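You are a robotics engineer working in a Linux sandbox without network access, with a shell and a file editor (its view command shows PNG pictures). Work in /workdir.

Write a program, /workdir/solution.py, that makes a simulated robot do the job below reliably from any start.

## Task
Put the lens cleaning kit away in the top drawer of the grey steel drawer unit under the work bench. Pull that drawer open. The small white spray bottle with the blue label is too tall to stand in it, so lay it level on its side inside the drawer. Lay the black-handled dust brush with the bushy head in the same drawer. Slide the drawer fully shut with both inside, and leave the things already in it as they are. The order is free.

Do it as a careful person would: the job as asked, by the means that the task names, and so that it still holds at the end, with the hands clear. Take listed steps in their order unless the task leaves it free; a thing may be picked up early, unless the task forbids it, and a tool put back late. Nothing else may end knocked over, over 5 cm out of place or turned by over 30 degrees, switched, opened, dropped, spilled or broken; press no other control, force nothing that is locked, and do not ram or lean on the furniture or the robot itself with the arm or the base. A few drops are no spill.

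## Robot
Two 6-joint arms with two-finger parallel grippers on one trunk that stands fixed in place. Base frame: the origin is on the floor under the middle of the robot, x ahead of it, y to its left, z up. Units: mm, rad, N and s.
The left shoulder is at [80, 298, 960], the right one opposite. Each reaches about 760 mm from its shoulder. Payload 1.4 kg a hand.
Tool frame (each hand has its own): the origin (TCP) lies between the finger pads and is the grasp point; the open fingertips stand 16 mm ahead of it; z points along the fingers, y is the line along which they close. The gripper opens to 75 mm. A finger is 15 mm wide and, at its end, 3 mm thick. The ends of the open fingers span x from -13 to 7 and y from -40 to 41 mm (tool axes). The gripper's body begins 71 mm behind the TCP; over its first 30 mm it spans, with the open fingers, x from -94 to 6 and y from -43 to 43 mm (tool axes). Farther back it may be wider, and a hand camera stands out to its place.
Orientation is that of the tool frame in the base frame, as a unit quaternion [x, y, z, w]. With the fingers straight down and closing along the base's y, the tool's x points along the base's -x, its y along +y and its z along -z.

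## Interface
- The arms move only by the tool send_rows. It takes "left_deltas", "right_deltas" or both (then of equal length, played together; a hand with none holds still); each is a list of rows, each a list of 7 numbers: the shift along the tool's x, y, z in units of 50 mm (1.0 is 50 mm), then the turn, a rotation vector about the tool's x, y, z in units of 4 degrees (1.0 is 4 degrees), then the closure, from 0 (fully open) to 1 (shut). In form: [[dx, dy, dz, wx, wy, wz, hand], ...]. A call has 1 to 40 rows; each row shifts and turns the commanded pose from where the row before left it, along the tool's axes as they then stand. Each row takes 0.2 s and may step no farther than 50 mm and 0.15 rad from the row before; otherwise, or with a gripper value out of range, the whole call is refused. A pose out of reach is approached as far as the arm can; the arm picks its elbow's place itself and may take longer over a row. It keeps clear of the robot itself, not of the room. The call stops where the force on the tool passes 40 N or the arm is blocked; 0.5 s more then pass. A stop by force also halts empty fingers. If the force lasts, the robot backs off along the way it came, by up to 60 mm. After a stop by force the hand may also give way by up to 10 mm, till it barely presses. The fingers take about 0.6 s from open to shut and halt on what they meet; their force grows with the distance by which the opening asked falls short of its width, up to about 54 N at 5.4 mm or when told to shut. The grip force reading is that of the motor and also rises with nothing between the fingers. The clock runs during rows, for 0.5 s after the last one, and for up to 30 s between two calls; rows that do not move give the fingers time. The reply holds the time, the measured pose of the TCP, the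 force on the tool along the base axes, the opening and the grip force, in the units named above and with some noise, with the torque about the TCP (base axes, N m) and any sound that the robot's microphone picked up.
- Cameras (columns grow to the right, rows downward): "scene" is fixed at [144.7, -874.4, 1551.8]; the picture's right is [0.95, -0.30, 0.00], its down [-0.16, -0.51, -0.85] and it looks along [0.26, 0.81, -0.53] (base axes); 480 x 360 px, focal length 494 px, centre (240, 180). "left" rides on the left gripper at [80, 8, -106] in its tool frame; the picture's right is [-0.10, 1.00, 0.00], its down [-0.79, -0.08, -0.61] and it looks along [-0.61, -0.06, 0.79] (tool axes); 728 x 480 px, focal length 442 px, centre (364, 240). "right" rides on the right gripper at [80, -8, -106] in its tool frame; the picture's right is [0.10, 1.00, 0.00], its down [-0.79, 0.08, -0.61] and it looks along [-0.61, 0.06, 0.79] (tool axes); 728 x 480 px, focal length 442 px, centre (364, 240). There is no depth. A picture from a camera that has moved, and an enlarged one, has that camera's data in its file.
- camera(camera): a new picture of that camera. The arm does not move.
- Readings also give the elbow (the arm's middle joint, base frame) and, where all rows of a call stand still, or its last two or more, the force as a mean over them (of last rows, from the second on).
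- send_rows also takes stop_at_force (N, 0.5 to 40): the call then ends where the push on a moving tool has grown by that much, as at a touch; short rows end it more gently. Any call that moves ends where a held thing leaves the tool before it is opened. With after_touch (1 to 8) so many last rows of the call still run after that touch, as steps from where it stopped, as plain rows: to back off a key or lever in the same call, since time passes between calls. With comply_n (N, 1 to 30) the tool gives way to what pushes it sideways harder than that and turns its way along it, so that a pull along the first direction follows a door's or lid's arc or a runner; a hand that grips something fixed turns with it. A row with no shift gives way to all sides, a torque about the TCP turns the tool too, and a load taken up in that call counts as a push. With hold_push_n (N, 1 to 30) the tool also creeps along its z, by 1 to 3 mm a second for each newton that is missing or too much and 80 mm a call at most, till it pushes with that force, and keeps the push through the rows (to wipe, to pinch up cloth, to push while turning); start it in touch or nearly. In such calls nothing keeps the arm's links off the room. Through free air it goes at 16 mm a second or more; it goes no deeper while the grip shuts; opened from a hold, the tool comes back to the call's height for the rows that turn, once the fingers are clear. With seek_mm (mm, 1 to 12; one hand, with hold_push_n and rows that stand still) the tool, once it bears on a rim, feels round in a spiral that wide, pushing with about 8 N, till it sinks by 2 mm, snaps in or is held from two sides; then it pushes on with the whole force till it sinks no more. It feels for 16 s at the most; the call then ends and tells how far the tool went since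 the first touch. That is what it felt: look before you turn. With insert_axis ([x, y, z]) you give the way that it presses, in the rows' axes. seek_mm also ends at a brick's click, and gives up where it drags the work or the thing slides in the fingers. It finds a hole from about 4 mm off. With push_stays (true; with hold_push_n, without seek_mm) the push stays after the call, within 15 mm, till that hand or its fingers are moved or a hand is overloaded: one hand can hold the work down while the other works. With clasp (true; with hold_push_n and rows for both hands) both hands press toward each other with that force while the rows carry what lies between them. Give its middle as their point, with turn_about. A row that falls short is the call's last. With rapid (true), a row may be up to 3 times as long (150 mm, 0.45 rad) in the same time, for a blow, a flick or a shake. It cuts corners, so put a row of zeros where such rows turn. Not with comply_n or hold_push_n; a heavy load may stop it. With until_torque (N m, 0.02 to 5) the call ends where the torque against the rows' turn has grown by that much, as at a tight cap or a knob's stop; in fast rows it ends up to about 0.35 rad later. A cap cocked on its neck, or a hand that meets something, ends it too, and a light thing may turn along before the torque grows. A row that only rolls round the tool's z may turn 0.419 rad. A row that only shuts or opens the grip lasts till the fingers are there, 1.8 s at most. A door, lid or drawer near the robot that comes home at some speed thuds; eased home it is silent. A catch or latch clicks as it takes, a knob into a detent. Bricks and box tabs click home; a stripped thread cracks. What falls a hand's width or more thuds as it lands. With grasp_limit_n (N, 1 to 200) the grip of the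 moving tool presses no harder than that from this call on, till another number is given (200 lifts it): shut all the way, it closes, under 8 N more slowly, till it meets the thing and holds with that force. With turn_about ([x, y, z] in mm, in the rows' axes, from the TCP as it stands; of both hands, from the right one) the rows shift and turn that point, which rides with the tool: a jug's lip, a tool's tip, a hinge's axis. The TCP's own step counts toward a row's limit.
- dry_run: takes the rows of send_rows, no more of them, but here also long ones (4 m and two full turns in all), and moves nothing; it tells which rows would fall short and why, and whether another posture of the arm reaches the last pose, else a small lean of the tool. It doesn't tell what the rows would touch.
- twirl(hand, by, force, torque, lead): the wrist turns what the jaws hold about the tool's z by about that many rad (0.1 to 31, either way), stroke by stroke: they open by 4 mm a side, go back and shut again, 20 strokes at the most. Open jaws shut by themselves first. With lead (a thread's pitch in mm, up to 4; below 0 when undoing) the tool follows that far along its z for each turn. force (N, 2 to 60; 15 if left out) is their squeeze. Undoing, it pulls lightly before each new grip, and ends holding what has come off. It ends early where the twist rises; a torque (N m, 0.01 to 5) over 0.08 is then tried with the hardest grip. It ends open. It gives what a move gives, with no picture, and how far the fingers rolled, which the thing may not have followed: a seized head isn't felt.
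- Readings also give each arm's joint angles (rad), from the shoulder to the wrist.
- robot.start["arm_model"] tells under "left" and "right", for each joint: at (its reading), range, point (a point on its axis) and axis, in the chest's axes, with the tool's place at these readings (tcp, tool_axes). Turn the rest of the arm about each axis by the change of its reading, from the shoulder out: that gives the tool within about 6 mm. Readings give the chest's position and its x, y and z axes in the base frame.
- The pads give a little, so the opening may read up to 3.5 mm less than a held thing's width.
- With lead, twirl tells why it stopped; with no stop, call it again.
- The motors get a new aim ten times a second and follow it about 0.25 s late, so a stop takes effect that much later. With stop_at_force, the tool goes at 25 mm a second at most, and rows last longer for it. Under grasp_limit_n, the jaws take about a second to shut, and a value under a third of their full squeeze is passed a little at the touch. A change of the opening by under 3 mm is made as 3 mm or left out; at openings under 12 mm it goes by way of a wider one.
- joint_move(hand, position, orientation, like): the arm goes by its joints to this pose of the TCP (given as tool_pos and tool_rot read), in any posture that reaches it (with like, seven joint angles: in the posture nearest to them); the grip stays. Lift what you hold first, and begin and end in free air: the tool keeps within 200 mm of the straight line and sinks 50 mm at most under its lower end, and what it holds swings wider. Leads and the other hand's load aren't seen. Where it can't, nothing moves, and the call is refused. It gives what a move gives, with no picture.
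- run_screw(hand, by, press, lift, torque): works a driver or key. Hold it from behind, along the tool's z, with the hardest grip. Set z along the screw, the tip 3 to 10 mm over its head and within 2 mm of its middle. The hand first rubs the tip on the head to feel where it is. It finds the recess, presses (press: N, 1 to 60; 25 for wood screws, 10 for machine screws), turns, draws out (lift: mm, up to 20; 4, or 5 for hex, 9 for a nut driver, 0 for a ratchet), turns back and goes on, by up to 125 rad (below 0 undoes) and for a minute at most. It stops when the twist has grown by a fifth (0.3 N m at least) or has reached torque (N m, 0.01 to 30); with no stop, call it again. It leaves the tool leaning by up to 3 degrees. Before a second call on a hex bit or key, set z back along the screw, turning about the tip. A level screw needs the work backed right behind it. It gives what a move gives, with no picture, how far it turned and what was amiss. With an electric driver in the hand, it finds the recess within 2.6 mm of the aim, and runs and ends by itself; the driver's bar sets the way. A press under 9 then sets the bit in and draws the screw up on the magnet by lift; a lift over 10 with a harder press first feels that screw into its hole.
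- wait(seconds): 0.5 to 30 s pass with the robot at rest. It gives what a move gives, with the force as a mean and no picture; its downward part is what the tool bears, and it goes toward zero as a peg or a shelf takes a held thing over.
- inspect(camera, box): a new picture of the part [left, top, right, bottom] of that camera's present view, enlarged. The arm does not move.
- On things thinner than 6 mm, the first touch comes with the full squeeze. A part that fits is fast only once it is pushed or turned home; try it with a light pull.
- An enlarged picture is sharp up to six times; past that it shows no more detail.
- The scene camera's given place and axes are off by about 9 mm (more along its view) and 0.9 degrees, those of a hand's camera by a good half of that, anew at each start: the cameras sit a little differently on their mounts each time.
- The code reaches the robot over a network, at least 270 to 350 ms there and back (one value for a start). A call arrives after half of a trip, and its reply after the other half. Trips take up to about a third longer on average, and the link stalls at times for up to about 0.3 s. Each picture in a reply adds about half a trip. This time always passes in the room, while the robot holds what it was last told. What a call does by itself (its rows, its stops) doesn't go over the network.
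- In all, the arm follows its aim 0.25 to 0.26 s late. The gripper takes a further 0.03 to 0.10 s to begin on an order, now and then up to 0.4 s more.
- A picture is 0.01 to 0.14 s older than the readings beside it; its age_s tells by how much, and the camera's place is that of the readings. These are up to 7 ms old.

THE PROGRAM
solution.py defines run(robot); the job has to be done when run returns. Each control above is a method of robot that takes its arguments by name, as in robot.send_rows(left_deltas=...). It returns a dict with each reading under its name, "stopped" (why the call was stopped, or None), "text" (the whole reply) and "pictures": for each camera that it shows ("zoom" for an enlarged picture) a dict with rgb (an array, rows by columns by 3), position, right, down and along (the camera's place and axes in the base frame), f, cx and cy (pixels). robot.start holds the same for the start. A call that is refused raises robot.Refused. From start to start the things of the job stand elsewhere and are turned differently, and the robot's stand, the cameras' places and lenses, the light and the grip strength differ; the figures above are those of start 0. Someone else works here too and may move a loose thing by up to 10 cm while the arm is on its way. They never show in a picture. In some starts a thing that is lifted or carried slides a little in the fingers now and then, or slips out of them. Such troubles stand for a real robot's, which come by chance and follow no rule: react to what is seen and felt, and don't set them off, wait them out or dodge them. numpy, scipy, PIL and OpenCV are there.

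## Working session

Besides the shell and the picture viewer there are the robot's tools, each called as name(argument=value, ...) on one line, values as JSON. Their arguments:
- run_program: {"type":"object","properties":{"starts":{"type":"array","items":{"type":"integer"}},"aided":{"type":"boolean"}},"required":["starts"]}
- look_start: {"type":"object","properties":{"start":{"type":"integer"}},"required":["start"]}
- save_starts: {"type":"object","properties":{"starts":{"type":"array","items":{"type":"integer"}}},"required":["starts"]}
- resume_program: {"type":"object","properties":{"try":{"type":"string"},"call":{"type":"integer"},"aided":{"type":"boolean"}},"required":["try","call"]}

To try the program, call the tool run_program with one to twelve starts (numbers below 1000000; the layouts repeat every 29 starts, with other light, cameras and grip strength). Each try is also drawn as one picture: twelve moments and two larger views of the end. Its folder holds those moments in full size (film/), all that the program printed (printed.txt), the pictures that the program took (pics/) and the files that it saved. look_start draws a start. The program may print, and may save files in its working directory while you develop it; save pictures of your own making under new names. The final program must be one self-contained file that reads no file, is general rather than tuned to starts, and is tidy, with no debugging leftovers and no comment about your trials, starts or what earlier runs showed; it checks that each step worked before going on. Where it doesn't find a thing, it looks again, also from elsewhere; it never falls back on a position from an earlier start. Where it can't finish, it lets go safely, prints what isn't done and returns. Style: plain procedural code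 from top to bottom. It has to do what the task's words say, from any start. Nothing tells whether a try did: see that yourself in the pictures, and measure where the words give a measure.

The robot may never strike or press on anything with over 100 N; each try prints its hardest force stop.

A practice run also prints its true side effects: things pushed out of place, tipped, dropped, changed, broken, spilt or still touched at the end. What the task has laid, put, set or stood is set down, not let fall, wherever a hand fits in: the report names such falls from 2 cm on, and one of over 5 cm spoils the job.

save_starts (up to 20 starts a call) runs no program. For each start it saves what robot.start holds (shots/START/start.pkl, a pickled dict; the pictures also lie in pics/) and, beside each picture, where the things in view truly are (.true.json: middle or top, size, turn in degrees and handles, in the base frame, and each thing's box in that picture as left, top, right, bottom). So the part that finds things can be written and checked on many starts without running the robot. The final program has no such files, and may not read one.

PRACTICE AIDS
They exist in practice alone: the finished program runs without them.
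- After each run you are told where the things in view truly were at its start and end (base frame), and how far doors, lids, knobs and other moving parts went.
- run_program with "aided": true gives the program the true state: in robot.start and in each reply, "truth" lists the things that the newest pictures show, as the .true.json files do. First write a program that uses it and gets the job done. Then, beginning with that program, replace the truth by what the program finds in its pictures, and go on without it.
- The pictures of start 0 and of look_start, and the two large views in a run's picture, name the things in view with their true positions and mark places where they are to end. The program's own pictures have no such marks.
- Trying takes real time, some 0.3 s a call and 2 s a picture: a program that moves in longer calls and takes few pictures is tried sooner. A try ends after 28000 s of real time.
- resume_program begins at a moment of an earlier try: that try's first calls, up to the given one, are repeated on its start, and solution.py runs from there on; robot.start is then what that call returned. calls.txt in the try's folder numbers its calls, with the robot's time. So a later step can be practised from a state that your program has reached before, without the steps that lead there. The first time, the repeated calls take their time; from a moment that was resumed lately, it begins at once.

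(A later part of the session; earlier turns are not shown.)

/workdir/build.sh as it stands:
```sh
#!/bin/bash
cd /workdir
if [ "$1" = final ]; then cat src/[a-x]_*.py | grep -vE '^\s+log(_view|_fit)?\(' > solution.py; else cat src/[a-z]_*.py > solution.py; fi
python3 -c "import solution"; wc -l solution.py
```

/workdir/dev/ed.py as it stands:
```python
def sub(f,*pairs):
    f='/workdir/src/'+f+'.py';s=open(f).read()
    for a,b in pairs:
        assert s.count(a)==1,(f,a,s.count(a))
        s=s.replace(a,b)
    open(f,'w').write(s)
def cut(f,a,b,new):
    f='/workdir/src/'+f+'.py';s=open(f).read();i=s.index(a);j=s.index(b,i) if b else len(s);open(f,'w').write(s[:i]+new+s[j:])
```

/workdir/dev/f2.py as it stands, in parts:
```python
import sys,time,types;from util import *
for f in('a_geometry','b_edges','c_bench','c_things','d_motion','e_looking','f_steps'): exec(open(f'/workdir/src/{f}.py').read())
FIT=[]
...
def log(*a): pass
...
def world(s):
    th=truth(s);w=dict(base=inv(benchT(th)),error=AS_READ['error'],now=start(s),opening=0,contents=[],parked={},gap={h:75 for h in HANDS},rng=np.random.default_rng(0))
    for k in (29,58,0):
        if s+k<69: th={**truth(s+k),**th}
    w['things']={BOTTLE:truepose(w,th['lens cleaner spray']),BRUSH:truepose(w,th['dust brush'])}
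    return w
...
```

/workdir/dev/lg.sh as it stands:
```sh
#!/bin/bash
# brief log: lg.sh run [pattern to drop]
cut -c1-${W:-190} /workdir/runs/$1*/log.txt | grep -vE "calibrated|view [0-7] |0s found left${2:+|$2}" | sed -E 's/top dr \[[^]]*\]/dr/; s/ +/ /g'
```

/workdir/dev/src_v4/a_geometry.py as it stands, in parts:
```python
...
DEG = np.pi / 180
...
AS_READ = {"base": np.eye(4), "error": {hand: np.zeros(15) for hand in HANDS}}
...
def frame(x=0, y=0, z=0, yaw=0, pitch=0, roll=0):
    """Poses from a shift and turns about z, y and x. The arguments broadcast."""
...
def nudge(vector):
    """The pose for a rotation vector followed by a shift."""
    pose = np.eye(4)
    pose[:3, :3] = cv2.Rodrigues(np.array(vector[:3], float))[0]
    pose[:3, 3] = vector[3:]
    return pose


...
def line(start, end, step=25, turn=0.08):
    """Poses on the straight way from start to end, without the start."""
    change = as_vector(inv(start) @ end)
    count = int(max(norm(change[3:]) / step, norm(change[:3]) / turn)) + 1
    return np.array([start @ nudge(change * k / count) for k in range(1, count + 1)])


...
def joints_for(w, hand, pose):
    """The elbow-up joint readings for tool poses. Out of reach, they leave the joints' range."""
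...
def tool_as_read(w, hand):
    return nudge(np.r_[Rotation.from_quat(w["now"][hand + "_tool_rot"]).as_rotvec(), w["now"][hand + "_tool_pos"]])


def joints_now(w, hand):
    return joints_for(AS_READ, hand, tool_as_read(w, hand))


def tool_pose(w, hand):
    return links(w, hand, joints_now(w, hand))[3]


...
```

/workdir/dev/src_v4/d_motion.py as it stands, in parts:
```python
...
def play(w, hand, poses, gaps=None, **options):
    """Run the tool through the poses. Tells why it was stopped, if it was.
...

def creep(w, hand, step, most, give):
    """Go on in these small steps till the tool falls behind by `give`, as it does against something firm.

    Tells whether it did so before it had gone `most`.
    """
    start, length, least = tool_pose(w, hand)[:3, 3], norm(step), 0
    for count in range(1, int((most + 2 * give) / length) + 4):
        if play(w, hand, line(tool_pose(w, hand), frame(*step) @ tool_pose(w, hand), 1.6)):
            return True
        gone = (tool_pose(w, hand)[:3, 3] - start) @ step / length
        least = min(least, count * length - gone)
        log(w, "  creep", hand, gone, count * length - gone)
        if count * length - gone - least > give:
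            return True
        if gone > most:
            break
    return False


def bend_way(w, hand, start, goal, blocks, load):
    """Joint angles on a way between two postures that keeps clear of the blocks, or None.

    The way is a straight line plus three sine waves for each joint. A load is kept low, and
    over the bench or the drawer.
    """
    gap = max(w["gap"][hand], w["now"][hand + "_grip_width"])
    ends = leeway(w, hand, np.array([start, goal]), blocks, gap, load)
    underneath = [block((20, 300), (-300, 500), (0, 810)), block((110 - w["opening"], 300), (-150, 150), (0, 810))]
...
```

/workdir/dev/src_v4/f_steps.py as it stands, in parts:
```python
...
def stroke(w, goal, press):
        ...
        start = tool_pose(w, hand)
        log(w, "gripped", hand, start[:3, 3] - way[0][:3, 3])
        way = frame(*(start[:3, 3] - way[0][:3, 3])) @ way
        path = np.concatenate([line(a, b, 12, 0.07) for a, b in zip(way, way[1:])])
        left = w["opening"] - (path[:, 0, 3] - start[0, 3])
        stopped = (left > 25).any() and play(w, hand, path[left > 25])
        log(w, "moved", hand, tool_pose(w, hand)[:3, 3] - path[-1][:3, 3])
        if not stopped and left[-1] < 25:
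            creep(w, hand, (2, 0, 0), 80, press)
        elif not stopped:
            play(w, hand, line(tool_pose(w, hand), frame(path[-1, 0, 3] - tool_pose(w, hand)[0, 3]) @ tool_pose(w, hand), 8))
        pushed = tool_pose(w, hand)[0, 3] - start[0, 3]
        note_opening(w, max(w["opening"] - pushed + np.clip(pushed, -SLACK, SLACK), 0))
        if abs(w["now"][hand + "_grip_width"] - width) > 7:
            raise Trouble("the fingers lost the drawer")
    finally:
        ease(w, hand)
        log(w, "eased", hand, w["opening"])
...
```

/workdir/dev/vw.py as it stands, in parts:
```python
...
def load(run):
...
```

```bash
cd /workdir/dev && export OMP_NUM_THREADS=1 && cat > cm.py <<'E'
from f2 import *
import re
# commanded pose, accumulated since the last ease before the final stroke
for d in sorted(sum((glob.glob(f'/workdir/runs/{r}*') for r in sys.argv[2:]),[])):
    C=pickle.load(open(d+'/calls.pkl','rb'));w=pickle.load(open(d+'/world.pkl','rb'))
    L=open(d+'/log.txt').read().split('\n')
    ts=[float(l.split('s')[0]) for l in L if ' stroke ' in l][-1];te=[float(l.split('s')[0]) for l in L if ' eased ' in l][-1];h=[l.split()[2] for l in L if ' stroke ' in l][-1]
    idx=[i for i,(a,r) in enumerate(C) if ts+.6<r['time_s']<te+.4 and h+'_deltas' in a]
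    w['now']=C[idx[0]-1][1];cmd=tool_as_read(w,h);out=[]
    for i in idx:
        a,r=C[i]
        for row in a[h+'_deltas']: cmd=cmd@nudge(np.r_[np.array(row[3:6])*4*DEG,np.array(row[:3])*50])
        w['now']=r;q=joints_now(w,h);qc=joints_for(AS_READ,h,cmd)
        out.append(f"{r['time_s']:.0f} x {tool_pose(w,h)[0,3]:.1f} lead {w['base'][:3,:3]@(cmd-tool_as_read(w,h))[:3,3]} elbow {q[2]:.2f} cmd {qc[2]:.2f} dq {(qc-q)*100} F {w['base'][:3,:3]@r[h+'_wrist_force']} {r['stopped'] and 'STOP'} {'thud'*('thud' in r['text'])}")
    print(d.split('/')[-1]);print('\n'.join(out[-int(sys.argv[1]):]))
E
sed -i '1a np.set_printoptions(precision=1,suppress=True,linewidth=200)' cm.py; python3 cm.py 12 018_start105 016_start18 018_start107; python3 cm.py 1 018 017 016 | paste - - | cut -c1-170
```

```text
016_start18
386 x -23.2 lead [-1.  -1.  -8.2] elbow 0.90 cmd 0.87 dq [-0.5  2.3 -3.4  2.8  1.6  0.8] F [-8.2 -1.5  6.2] None 
387 x -21.4 lead [-0.8 -0.9 -7.9] elbow 0.88 cmd 0.85 dq [-0.6  2.4 -3.5  2.6  1.7  1. ] F [-7.7 -1.5  7.1] None 
388 x -19.8 lead [-0.4 -1.  -8.2] elbow 0.87 cmd 0.83 dq [-0.5  2.6 -4.2  3.2  1.5  1. ] F [-7.1 -2.4  5.7] None 
390 x -17.1 lead [-1.1 -0.9 -8.3] elbow 0.84 cmd 0.80 dq [-0.5  2.6 -3.7  2.4  1.6  1. ] F [-8.  -1.9  5.9] None 
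391 x -14.8 lead [-1.4 -0.9 -8.2] elbow 0.81 cmd 0.78 dq [-0.5  2.3 -3.3  2.6  1.7  1.1] F [-4.1 -0.8  4.7] None 
392 x -11.7 lead [-2.5 -1.4 -8.3] elbow 0.78 cmd 0.75 dq [-0.5  1.9 -2.1  1.8  1.7  1.1] F [-4.2  0.   5.3] None 
393 x -9.3 lead [-2.9 -1.1 -8.6] elbow 0.75 cmd 0.73 dq [-0.5  1.9 -2.1  1.7  1.6  1.1] F [-1.9  0.4  2.7] None 
394 x -7.3 lead [-2.9 -0.9 -8.5] elbow 0.72 cmd 0.70 dq [-0.4  1.9 -2.1  1.8  1.6  1.1] F [-2.  -0.3  3.2] None 
396 x -4.9 lead [-3.3 -1.1 -8.6] elbow 0.69 cmd 0.67 dq [-0.4  1.8 -1.7  1.5  1.6  1.1] F [-2.1 -0.2  2.2] None 
397 x -4.1 lead [-2.1 -0.9 -8.8] elbow 0.68 cmd 0.64 dq [-0.5  2.7 -3.8  2.7  1.6  1.1] F [-1.  -1.2  2.3] None 
398 x -1.8 lead [-2.4 -1.2 -8.7] elbow 0.64 cmd 0.60 dq [-0.5  2.6 -3.4  2.4  1.7  1.1] F [-2.5  0.2  1.8] None 
399 x -1.2 lead [-1.  -1.2 -8.9] elbow 0.63 cmd 0.57 dq [-0.9  3.5 -5.9  4.4  2.9  1.2] F [-8.  -1.8  3.3] STOP 
018_start105
386 x -17.1 lead [-2.8 -2.3 -8.9] elbow 0.82 cmd 0.80 dq [-0.6  1.7 -2.   2.5  1.4  0.4] F [-8.3 -1.4  8. ] None 
387 x -14.8 lead [-3.1 -2.2 -8.9] elbow 0.79 cmd 0.78 dq [-0.6  1.6 -1.8  2.4  1.4  0.4] F [-6.2 -1.7  6.6] None 
388 x -12.4 lead [-3.5 -2.7 -9.1] elbow 0.76 cmd 0.75 dq [-0.6  1.5 -1.4  2.1  1.5  0.4] F [-5.  -1.5  4.7] None 
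390 x -10.3 lead [-3.5 -2.7 -9.3] elbow 0.74 cmd 0.72 dq [-0.6  1.6 -1.4  2.1  1.5  0.4] F [-4.9 -2.   3.6] None 
391 x -8.1 lead [-3.8 -2.1 -9.3] elbow 0.71 cmd 0.70 dq [-0.5  1.6 -1.5  2.1  1.4  0.5] F [-5.3 -1.8  5.7] None 
392 x -6.8 lead [-3.1 -2.7 -9.4] elbow 0.69 cmd 0.67 dq [-0.6  2.  -2.4  2.6  1.5  0.4] F [-2.4  0.   2.4] None 
394 x -5.0 lead [-2.9 -2.7 -9.5] elbow 0.66 cmd 0.63 dq [-0.6  2.3 -3.   3.   1.5  0.4] F [-0.6 -0.9  2.5] None 
395 x -1.8 lead [-4.1 -2.5 -9.3] elbow 0.61 cmd 0.60 dq [-0.5  1.4 -1.1  1.9  1.4  0.4] F [-5.  -1.1  5.1] None 
396 x 0.5 lead [-4.3 -2.2 -9.6] elbow 0.57 cmd 0.56 dq [-0.5  1.5 -1.1  1.9  1.3  0.5] F [ 1.  -0.2  1.1] None 
397 x 2.1 lead [-4.  -2.3 -9.8] elbow 0.54 cmd 0.52 dq [-0.5  2.1 -2.3  2.5  1.4  0.5] F [-0.6 -0.8  0.3] None thud
399 x 3.2 lead [-3.  -2.2 -9.4] elbow 0.51 cmd 0.46 dq [-0.6  3.  -4.6  3.8  1.4  0.4] F [-8.1 -2.6  6.2] None 
400 x 3.8 lead [-1.6 -2.3 -9.9] elbow 0.48 cmd 0.39 dq [-1.2  4.6 -8.9  7.7  3.9  0.7] F [-3.3 -1.2  3. ] STOP 
018_start107
423 x -19.0 lead [ 2.1 -0.  -2.8] elbow 1.24 cmd 1.23 dq [ 0.6  0.7 -1.   0.6 -2.1  0.5] F [-5.7  1.6  6.4] None 
424 x -15.6 lead [ 0.7  0.1 -2.8] elbow 1.22 cmd 1.22 dq [ 0.5  0.5 -0.2  0.1 -2.   0.5] F [-5.9  0.9  6.3] None 
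425 x -14.1 lead [ 1.1  0.1 -2.9] elbow 1.21 cmd 1.20 dq [ 0.5  0.6 -0.5  0.3 -2.   0.5] F [-6.2  1.4  6.7] None 
426 x -10.3 lead [-0.7 -0.2 -3.1] elbow 1.19 cmd 1.19 dq [ 0.2  0.4  0.1  0.2 -1.3  0.3] F [-2.6  0.   3.8] None 
428 x -6.7 lead [-2.4  0.1 -3.5] elbow 1.18 cmd 1.18 dq [-0.1  0.5  0.4 -0.5 -0.6  0.4] F [ 2.1 -1.2 -1.6] None 
429 x -3.7 lead [-3.5 -0.2 -3. ] elbow 1.16 cmd 1.17 dq [-0.4  0.7  0.4 -1.   0.4  0.3] F [-3.6  0.5  4.9] None 
430 x -0.6 lead [-4.5  1.1 -3.3] elbow 1.15 cmd 1.16 dq [-0.5  0.6  0.8 -1.1  1.2  0.2] F [0.  0.1 2.5] None 
431 x -0.0 lead [-3.1  1.2 -3.4] elbow 1.14 cmd 1.14 dq [-0.3  0.9 -0.1 -0.6  1.   0.3] F [-2.8  0.7  4.7] None thud
432 x 1.0 lead [-2.1  0.4 -3.1] elbow 1.14 cmd 1.13 dq [-0.3  0.9 -0.6  0.2  0.8  0.3] F [-4.5  1.9  7.5] None 
434 x 1.7 lead [-0.8 -0.4 -2.8] elbow 1.13 cmd 1.12 dq [-0.3  1.  -1.3  0.9  0.6  0.2] F [-11.1   4.2  12.5] None 
435 x 1.8 lead [ 1.2 -0.3 -2.8] elbow 1.12 cmd 1.11 dq [ 0.1  0.9 -1.7  1.6 -0.4  0.1] F [-14.3   5.2  13.5] None 
436 x 2.0 lead [ 3.2 -0.2 -3.1] elbow 1.11 cmd 1.09 dq [ 0.6  0.5 -1.7  2.6 -2.   0.1] F [-12.    3.5   9.4] None 
016_start0	434 x -1.4 lead [-0.5  0.8 -6.9] elbow 1.18 cmd 1.18 dq [ 0.1  1.5  0.1 -2.6 -2.   3.1] F [-1.4  1.7  3.6] None 
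016_start13	422 x 2.0 lead [ 2.5 -1.5 -4.7] elbow 0.96 cmd 0.92 dq [-0.6  2.  -3.6  2.2  1.   0.5] F [-11.1  -2.    8.2] None 
016_start15	107 x -319.1 lead [-5.3 -4.1  1. ] elbow 2.30 cmd 2.31 dq [ 0.4  0.7  1.5 -2.  -2.2  1.4] F [ 4.  -0.5 -0.1] None 
016_start16	443 x 2.7 lead [ 3.9 -5.5  3.5] elbow 1.90 cmd 1.90 dq [ 1.3 -0.7 -0.5 -1.8 -0.8  3.3] F [-5.8  1.2  0.4] None 
016_start17	512 x 2.5 lead [ 1.1  0.9 -5.5] elbow 1.01 cmd 0.99 dq [ 0.6  1.3 -1.7  2.1 -2.   1.8] F [-8.   4.5  7.9] None 
016_start18	399 x -1.2 lead [-1.  -1.2 -8.9] elbow 0.63 cmd 0.57 dq [-0.9  3.5 -5.9  4.4  2.9  1.2] F [-8.  -1.8  3.3] STOP 
016_start20	431 x 2.1 lead [-3.4 -0.1 -9. ] elbow 1.15 cmd 1.14 dq [-0.1  1.  -0.6  2.2 -0.6 -1.4] F [-10.6   3.5  10.7] None 
016_start21	435 x -2.5 lead [  1.1  -2.6 -10.5] elbow 0.93 cmd 0.89 dq [ 0.3  2.1 -4.2  5.6 -2.9 -0.8] F [-12.1   4.    9.8] None 
016_start22	462 x 0.7 lead [ 5.4  3.3 -2.3] elbow 1.46 cmd 1.49 dq [ 1.1 -0.8  2.3 -0.7 -2.3  0.3] F [-3.9 -2.  -0.1] None 
016_start23	492 x 2.8 lead [ 8.9 -6.8 -3.7] elbow 0.84 cmd 0.82 dq [-2.2  0.4 -1.5  2.9  2.1  0.3] F [-12.8 -10.4  11.9] None 
016_start24	447 x 2.4 lead [  0.1   4.  -10.2] elbow 1.32 cmd 1.30 dq [ 1.1  1.5 -1.9  3.5 -2.  -0.4] F [-7.   0.8  8.3] None 
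016_start9	446 x 1.2 lead [ -1.6   1.8 -12.4] elbow 1.18 cmd 1.14 dq [ 0.3  3.  -3.7  3.6 -0.7  0.1] F [-8.6  1.5  8.9] None 
017_start106	489 x -1.8 lead [ -3.8  -0.7 -18.2] elbow 0.64 cmd 0.62 dq [ 1.7  2.2 -1.5  3.6 -8.4  0.7] F [-23.4   1.2  16.6] None 
017_start15	408 x -0.2 lead [ 4.4 -1.5 -5.7] elbow 0.46 cmd 0.44 dq [-1.7  2.  -2.7 -0.3  6.4  0.3] F [-18.2   0.1  13.2] None 
017_start25	560 x 4.6 lead [ 8.1 -4.4 -3.5] elbow 0.89 cmd 0.85 dq [-1.8  1.8 -4.5  4.3  1.7 -0.3] F [-14.3  -9.6  12.6] None 
017_start27	424 x 1.5 lead [  1.5  -5.1 -12. ] elbow 0.71 cmd 0.68 dq [-2.5  2.5 -2.4  1.5  7.   0.4] F [-22.8  -8.4  15.3] None 
017_start88	477 x 4.9 lead [ 0.4  4.7 -2. ] elbow 0.94 cmd 0.92 dq [ 0.5  1.2 -1.8  1.3  1.2  1.3] F [-8.2  3.9  7.4] None 
017_start89	417 x 2.6 lead [-0.5 -0.1 -7.4] elbow 0.78 cmd 0.76 dq [ 0.3  1.5 -1.9  2.6 -1.7 -0.5] F [-11.7   3.2  10.1] None 
017_start90	474 x 1.9 lead [ 1.7 -0.8 -9.4] elbow 0.62 cmd 0.61 dq [-2.2  0.9 -0.2  0.2  8.6 -0.2] F [-22.1  -1.3  15.3] None 
017_start91	546 x 5.0 lead [ 4.2  0.6 -6.2] elbow 0.86 cmd 0.83 dq [ 1.1  1.4 -3.4  5.  -3.   1.3] F [-9.5  7.1  8. ] None 
017_start92	167 x -280.2 lead [-15.8   2.9  -5.8] elbow 1.70 cmd 1.71 dq [-1.8  1.1  1.   0.4 -3.6 -1.7] F [ 5.8 -3.3  0.7] None 
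017_start93	486 x -2.1 lead [-2.3 -0.3 -9.6] elbow 1.12 cmd 1.10 dq [ 0.1  1.8 -1.7  2.7 -2.   2.4] F [-8.1  4.7  7.7] None 
017_start94	463 x 1.1 lead [ 1.4  1.2 -6. ] elbow 1.04 cmd 1.02 dq [ 0.6  1.5 -2.   1.9 -1.9  0.4] F [-8.1  1.8  6.6] None 
017_start95	486 x 3.4 lead [ 2.1 -2.1 -6.1] elbow 0.74 cmd 0.72 dq [ 0.4  1.7 -2.8  2.3 -3.4  1.1] F [-18.8   0.7  15.4] None 
018_start100	419 x -0.1 lead [ 4.9 -4.7 -1.9] elbow 0.95 cmd 0.91 dq [-1.3  2.3 -4.   0.7  1.   0. ] F [-10.4  -1.4   8.1] None 
018_start101	449 x 4.5 lead [-0.4  2.2 -4.7] elbow 1.13 cmd 1.12 dq [ 0.5  1.  -1.4  1.8 -0.5  0.1] F [-7.5 -0.   6.6] None 
018_start102	398 x 2.9 lead [ 3.1 -1.1 -4.3] elbow 0.45 cmd 0.42 dq [-1.2  2.3 -3.7  1.   4.4  0.5] F [-9.3  0.2  7.1] None 
018_start103	431 x 0.5 lead [ 3.  -2.  10.4] elbow 1.92 cmd 1.92 dq [ 0.3 -1.3  0.3 -1.6  3.2  4.6] F [-3.7  1.  -0.4] None 
018_start104	501 x -2.1 lead [-3.2  2.2 -9. ] elbow 1.11 cmd 1.09 dq [ 0.1  1.8 -1.7  2.6 -1.   0.9] F [-7.   6.2  7.2] None 
018_start105	400 x 3.8 lead [-1.6 -2.3 -9.9] elbow 0.48 cmd 0.39 dq [-1.2  4.6 -8.9  7.7  3.9  0.7] F [-3.3 -1.2  3. ] STOP 
018_start107	436 x 2.0 lead [ 3.2 -0.2 -3.1] elbow 1.11 cmd 1.09 dq [ 0.6  0.5 -1.7  2.6 -2.   0.1] F [-12.    3.5   9.4] None 
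018_start92	604 x 1.8 lead [-1.9 -0.8 -7.8] elbow 0.89 cmd 0.86 dq [ 0.   2.  -2.5  2.6  0.5 -0. ] F [-9.1 -6.7  8.2] None 
018_start96	444 x 2.5 lead [  1.4  -3.1 -13.4] elbow 1.16 cmd 1.14 dq [ 0.8  1.8 -2.2  4.2 -5.8  0.8] F [-11.4   2.3   8.4] None 
018_start97	422 x 2.0 lead [ 1.9  1.4 -4.7] elbow 1.35 cmd 1.32 dq [ 0.6  1.5 -2.4  1.7 -0.8  0.8] F [-7.4  0.9  6.3] None 
018_start98	514 x 1.0 lead [-1.4  0.3 -5.2] elbow 1.00 cmd 0.98 dq [-0.1  1.3 -1.6  2.2 -0.3  1.1] F [-5.9  5.5  6.3] None 
018_start99	492 x 2.6 lead [-1.5 -0.2 -8. ] elbow 1.11 cmd 1.10 dq [-0.2  1.7 -1.5  1.3  1.3  1. ] F [-8.  -1.3  6.9] None 
```

```bash
cd /workdir/dev && python3 - <<'E'
import glob,re
for f in sorted(glob.glob('/workdir/runs/01[678]*/log.txt')):
    L=open(f).read().split('\n');i=[k for k,l in enumerate(L) if ' moved ' in l][-1]
    F=[-float(l.split('F [')[1].split()[0]) for l in L[i:] if ' creep ' in l]
    print(f.split('/')[3],' '.join(f'{x:.0f}' for x in F))
E
```

```text
016_start0 4 3 4 3 4 4 -4 -3 -2 -0 1 1
016_start13 7 5 9 6 6 6 7 7 8 5 4 4 3 -4 3 8 7 8 11
016_start15 
016_start16 5 4 5 4 4 4 5 4 2 2 -3 -3 -0 4 4 3 5 6
016_start17 7 6 8 6 7 7 6 5 5 3 -1 -2 0 7 2 2 10 8
016_start18 6 7 10 8 8 8 7 8 4 4 2 2 2 1 2
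016_start20 6 6 6 5 7 6 5 3 1 -2 1 1 3 6 11
016_start21 7 10 8 6 5 4 2 1 2 -0 4 7 8 14 12
016_start22 5 5 6 5 5 5 6 3 4 0 1 3 2 4 3 4
016_start23 7 10 7 6 7 5 10 6 5 6 8 4 2 2 2 -0 8 8 8 11 13
016_start24 6 5 6 5 8 4 5 5 2 -1 -4 -0 2 2 7 8 7
016_start9 5 5 6 6 6 6 6 3 2 -3 -1 2 5 9 5 9
017_start106 10 8 8 7 5 4 2 0 -0 8 10 23 23 23
017_start15 8 8 10 9 9 10 6 5 4 4 2 4 4 12 11 12 17 18
017_start25 5 6 7 6 6 7 6 5 5 5 6 4 4 2 1 4 6 9 8 14
017_start27 7 8 8 8 7 3 5 4 3 1 5 4 0 8 13 21 22 23
017_start88 6 6 6 5 3 5 7 5 3 -2 3 2 6 6 8
017_start89 6 8 9 9 7 8 7 7 6 -1 2 4 6 7 9 12
017_start90 10 9 7 12 8 8 11 10 4 4 5 2 2 3 15 16 20 19 22
017_start91 6 6 6 8 9 8 5 6 6 4 4 2 4 1 5 6 8 8 10
017_start92 3 5 3 -1 4 4 5
017_start93 8 5 6 7 5 5 4 -0 0 -1 2 7 7 8
017_start94 6 5 7 9 6 6 6 5 6 3 0 1 7 6 8 12 8
017_start95 8 4 7 6 10 7 7 7 11 10 5 6 2 3 8 10 11 11 19
018_start100 6 7 8 5 6 6 7 7 6 6 6 1 -1 1 5 9 9 9 10
018_start101 4 5 5 6 7 7 3 6 5 6 5 0 -2 1 5 6 8 8
018_start102 9 9 12 8 8 14 8 8 7 6 8 1 0 5 8 8 11 10 9
018_start103 5 5 5 4 4 6 5 5 4 3 -1 -2 -0 2 2 3 4
018_start104 6 7 7 6 4 1 -1 0 2 3 5 7
018_start105 12 12 8 8 8 14 8 6 5 5 5 2 1 5 -1 1 8
018_start107 7 6 6 10 6 5 6 6 6 3 -2 4 -0 3 4 11 14 12
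018_start92 7 4 6 7 6 5 6 5 -1 -8 0 3 5 7 9
018_start96 5 7 5 5 5 6 5 6 2 3 2 0 -0 6 10 11 10 11
018_start97 4 4 7 6 5 5 6 5 5 4 3 -1 -2 1 -0 4 5 7
018_start98 6 6 6 6 7 6 6 6 2 -0 2 3 4 6
018_start99 7 6 4 5 7 6 6 6 4 7 4 -2 0 3 6 5 8
```

```bash
cd /workdir/dev && python3 - <<'E'
exec(open('ed.py').read())
cut('d_motion','def creep(','def bend_way','''def creep(w, hand, step, most, give, push=np.inf):
    """Go on in these small steps till the tool meets something firm. Tells whether it did within `most` mm.

    It has met something when it falls behind by `give` mm, or its push grows by `push` N.
    """
    start, length, least = tool_pose(w, hand)[:3, 3], norm(step), np.array((0, np.inf))
    for count in range(1, int((most + 2 * give) / length) + 4):
        if play(w, hand, line(tool_pose(w, hand), frame(*step) @ tool_pose(w, hand), 1.6)):
            return True
        gone = (tool_pose(w, hand)[:3, 3] - start) @ step / length
        strain = count * length - gone, -w["base"][:3, :3] @ w["now"][hand + "_wrist_force"] @ step / length
        least = np.minimum(least, strain)
        log(w, "  creep", hand, gone, count * length - gone)
        if (strain - least > (give, push)).any():
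            return True
        if gone > most:
            break
    return False


''')
sub('f_steps',("""            creep(w, hand, (2, 0, 0), 80, press)
""","""            stretched = joints_for(w, hand, way[-1])[2] < 0.85
            creep(w, hand, (1 if stretched else 2, 0, 0), 80, press, press + 5)
"""))
E
./lg.sh 018_start101 'creep|view' | sed -n '/plan . *dust/,$p' | head -5; ./lg.sh 018_start101 'fit' | awk '/plan left dust/{f=1} f' | head -40;  ./lg.sh 018_start99 'fit' | awk '/plan right dust/{f=1} f' | head -24
```

```text
246s plan left dust brush 17.9 along -0.0 tilt 0.0 lean 21.0 off 10.3 F [1. 1.9 1.1] w 75.0
 view 18 left dr 276.5 lens c [-110.3 -17.6 563. ] 90 dust b [ 89.1 -35.9 756. ] 0
253s closed in left [1.8 4.3 1.9] F [ 0.4 -6.2 0.6] w 75.0
262s creep left 1.2 1.8 F [-2.5 6.2 0.9] w 54.0
264s creep left 1.4 4.6 F [-2.1 7.8 0.9] w 54.0
265s creep left 3.6 5.4 F [ 0.9 -5. 0.7] w 54.0
266s creep left 4.6 7.4 F [-1.3 3. 1.2] w 54.0
267s creep left 7.1 7.9 F [-0.2 -1. 2.1] w 54.0
269s creep left 9.0 9.0 F [-3.6 11.3 2.4] w 54.0
269s touched left 0.7 F [-3.6 11.3 2.4] w 54.0
272s gripped left [ 2.7 -2.6 -2.3] F [ 1.5 -5.1 1.3] w 0.0
272s TROUBLE left the dust brush isn't between the fingers F [ 1.5 -5.1 1.3] w 0.0
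 view 19 left dr 276.5 lens c [-110.3 -17.6 563. ] 90 dust b [ 82.1 61.5 756. ] 18
 view 20 left dr 276.5 lens c [-110.3 -17.6 563. ] 90 dust b [ 82.1 61.5 756. ] 18
297s examined left dust brush [ 4.2 2.3 -0.4] F [ 4.2 -7. -0.2] w 75.0
297s survey left 0.1 ['spray bottle', 'dust brush'] F [ 4.2 -7. -0.2] w 75.0
 view 21 left dr 276.5 lens c [-110.3 -17.6 563. ] 90 dust b [ 82.1 61.5 756. ] 18
303s examined left dust brush [ 0.4 -1.1 -0. ] F [ 3.3 -3.8 -0.3] w 75.0
303s plan left dust brush 23.7 along 0.0 tilt -0.0 lean -0.1 off -11.0 F [ 3.3 -3.8 -0.3] w 75.0
 view 22 left dr 276.5 lens c [-110.3 -17.6 563. ] 90 dust b [ 82.1 61.5 756. ] 18
311s closed in left [-2.1 3.9 0.2] F [-4.6 7.9 0. ] w 75.0
320s creep left 1.6 1.4 F [-3.3 5.6 1.7] w 55.1
321s creep left 4.1 1.9 F [-2.2 1.7 1.5] w 55.1
322s creep left 5.4 3.6 F [-0.2 -0.5 2.2] w 55.1
324s creep left 8.5 3.5 F [-1.4 0.3 1.8] w 55.1
325s creep left 11.0 4.0 F [-0.5 -0.1 2.6] w 55.1
326s creep left 11.2 6.8 F [-1.5 2.3 4. ] w 54.9
328s creep left 11.7 9.3 F [-2.6 2.8 6. ] w 54.9
328s touched left -3.9 F [-2.6 2.8 6. ] w 54.9
332s gripped left [ 0.5 -1.6 -3.7] F [ 1.1 -0.6 5.1] w 13.3
336s berth left 4.0 [-78.7 110. 553. ] 90.0 F [-1.1 1. -2.6] w 13.1
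364s creep left 2.2 0.8 F [0.2 2.6 2.3] w 13.1
366s creep left 5.4 0.6 F [-0.9 2.6 2.2] w 13.1
367s creep left 9.0 -0.0 F [0.5 2.6 2.5] w 13.1
368s creep left 9.4 2.6 F [0.3 0.3 2.7] w 13.1
369s creep left 9.7 5.3 F [-0.1 3. 6.9] w 13.1
370s creep left 10.0 8.0 F [-0.9 3.9 8. ] w 13.1
370s touched left -1.0 F [-0.9 3.9 8. ] w 13.1
 view 23 left dr 277.2 lens c [-110.9 -18.3 563. ] 90 dust b [-77.3 112.5 558. ] 36
387s examined left dust brush [-2.1 -2.2 -0.6] F [1.4 4.5 2.8] w 75.0
288s plan right dust brush 28.0 along -2.4 tilt 24.0 lean 0.0 off -0.0 F [-3.2 -5.1 0.2] w 75.0
 view 18 right dr 315.8 lens c [-151.7 -15.5 563. ] 90 dust b [ 117.3 -207.7 756. ] 0
297s closed in right [ 6.6 -1.2 -2.5] F [ 1.9 2.2 -3. ] w 75.0
306s creep right 3.8 -0.8 F [-0.2 0.1 1.9] w 54.0
307s creep right 6.2 -0.2 F [-2.4 -3.2 3. ] w 54.0
308s creep right 9.9 -0.9 F [ 0.3 -1.4 2. ] w 54.0
310s creep right 14.8 -2.8 F [-4.6 -3.1 2.3] w 54.0
311s creep right 16.1 -1.1 F [-1.6 -1.7 2.7] w 54.0
312s creep right 16.4 1.6 F [-3.8 -3.5 5.8] w 54.0
314s creep right 16.5 4.5 F [-3.8 -4.5 6.9] w 53.8
315s creep right 16.7 7.3 F [-3.4 -4.2 6.7] w 53.8
315s touched right -6.0 F [-3.4 -4.2 6.7] w 53.8
319s gripped right [ 4. 3.2 -6.4] F [-1.7 -4.6 5.6] w 5.9
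319s TROUBLE left the dust brush isn't between the fingers F [-0.6 1. -2.9] w 75.0
 view 19 right dr 315.8 lens c [-151.7 -15.5 563. ] 90 dust b [ 112.8 -118. 756. ] 18
 view 20 right dr 315.8 lens c [-151.7 -15.5 563. ] 90 dust b [ 112.8 -118. 756. ] 18
338s examined right dust brush [-3. 5.1 -0.3] F [-2.9 -5.7 -0.7] w 74.8
338s survey right 0.1 ['spray bottle', 'dust brush'] F [-2.9 -5.7 -0.7] w 74.8
 view 21 right dr 315.8 lens c [-151.7 -15.5 563. ] 90 dust b [ 112.8 -118. 756. ] 18
344s examined right dust brush [ 1.2 -2.1 0.5] F [0.4 1.8 2. ] w 74.8
344s plan right dust brush 28.1 along -2.4 tilt 24.0 lean 0.0 off 0.0 F [0.4 1.8 2. ] w 74.8
 view 22 right dr 315.8 lens c [-151.7 -15.5 563. ] 90 dust b [ 112.8 -118. 756. ] 18
352s closed in right [ 3.5 -2.5 -1.4] F [ 3.9 3.7 -0.2] w 74.8
361s creep right 3.0 0.0 F [ 0.2 -0.6 2.7] w 53.8
```

```bash
cd /workdir && ./build.sh && cat > dev/en.sh <<'E'
#!/bin/bash
for r in /workdir/runs/$1_*; do echo $(basename $r) $(grep -E "lens c.*dust b|dust b.*lens c" $r/log.txt | tail -1 | sed -E 's/ +/ /g'); done
E
chmod +x dev/en.sh
```

```text
1684 solution.py
```

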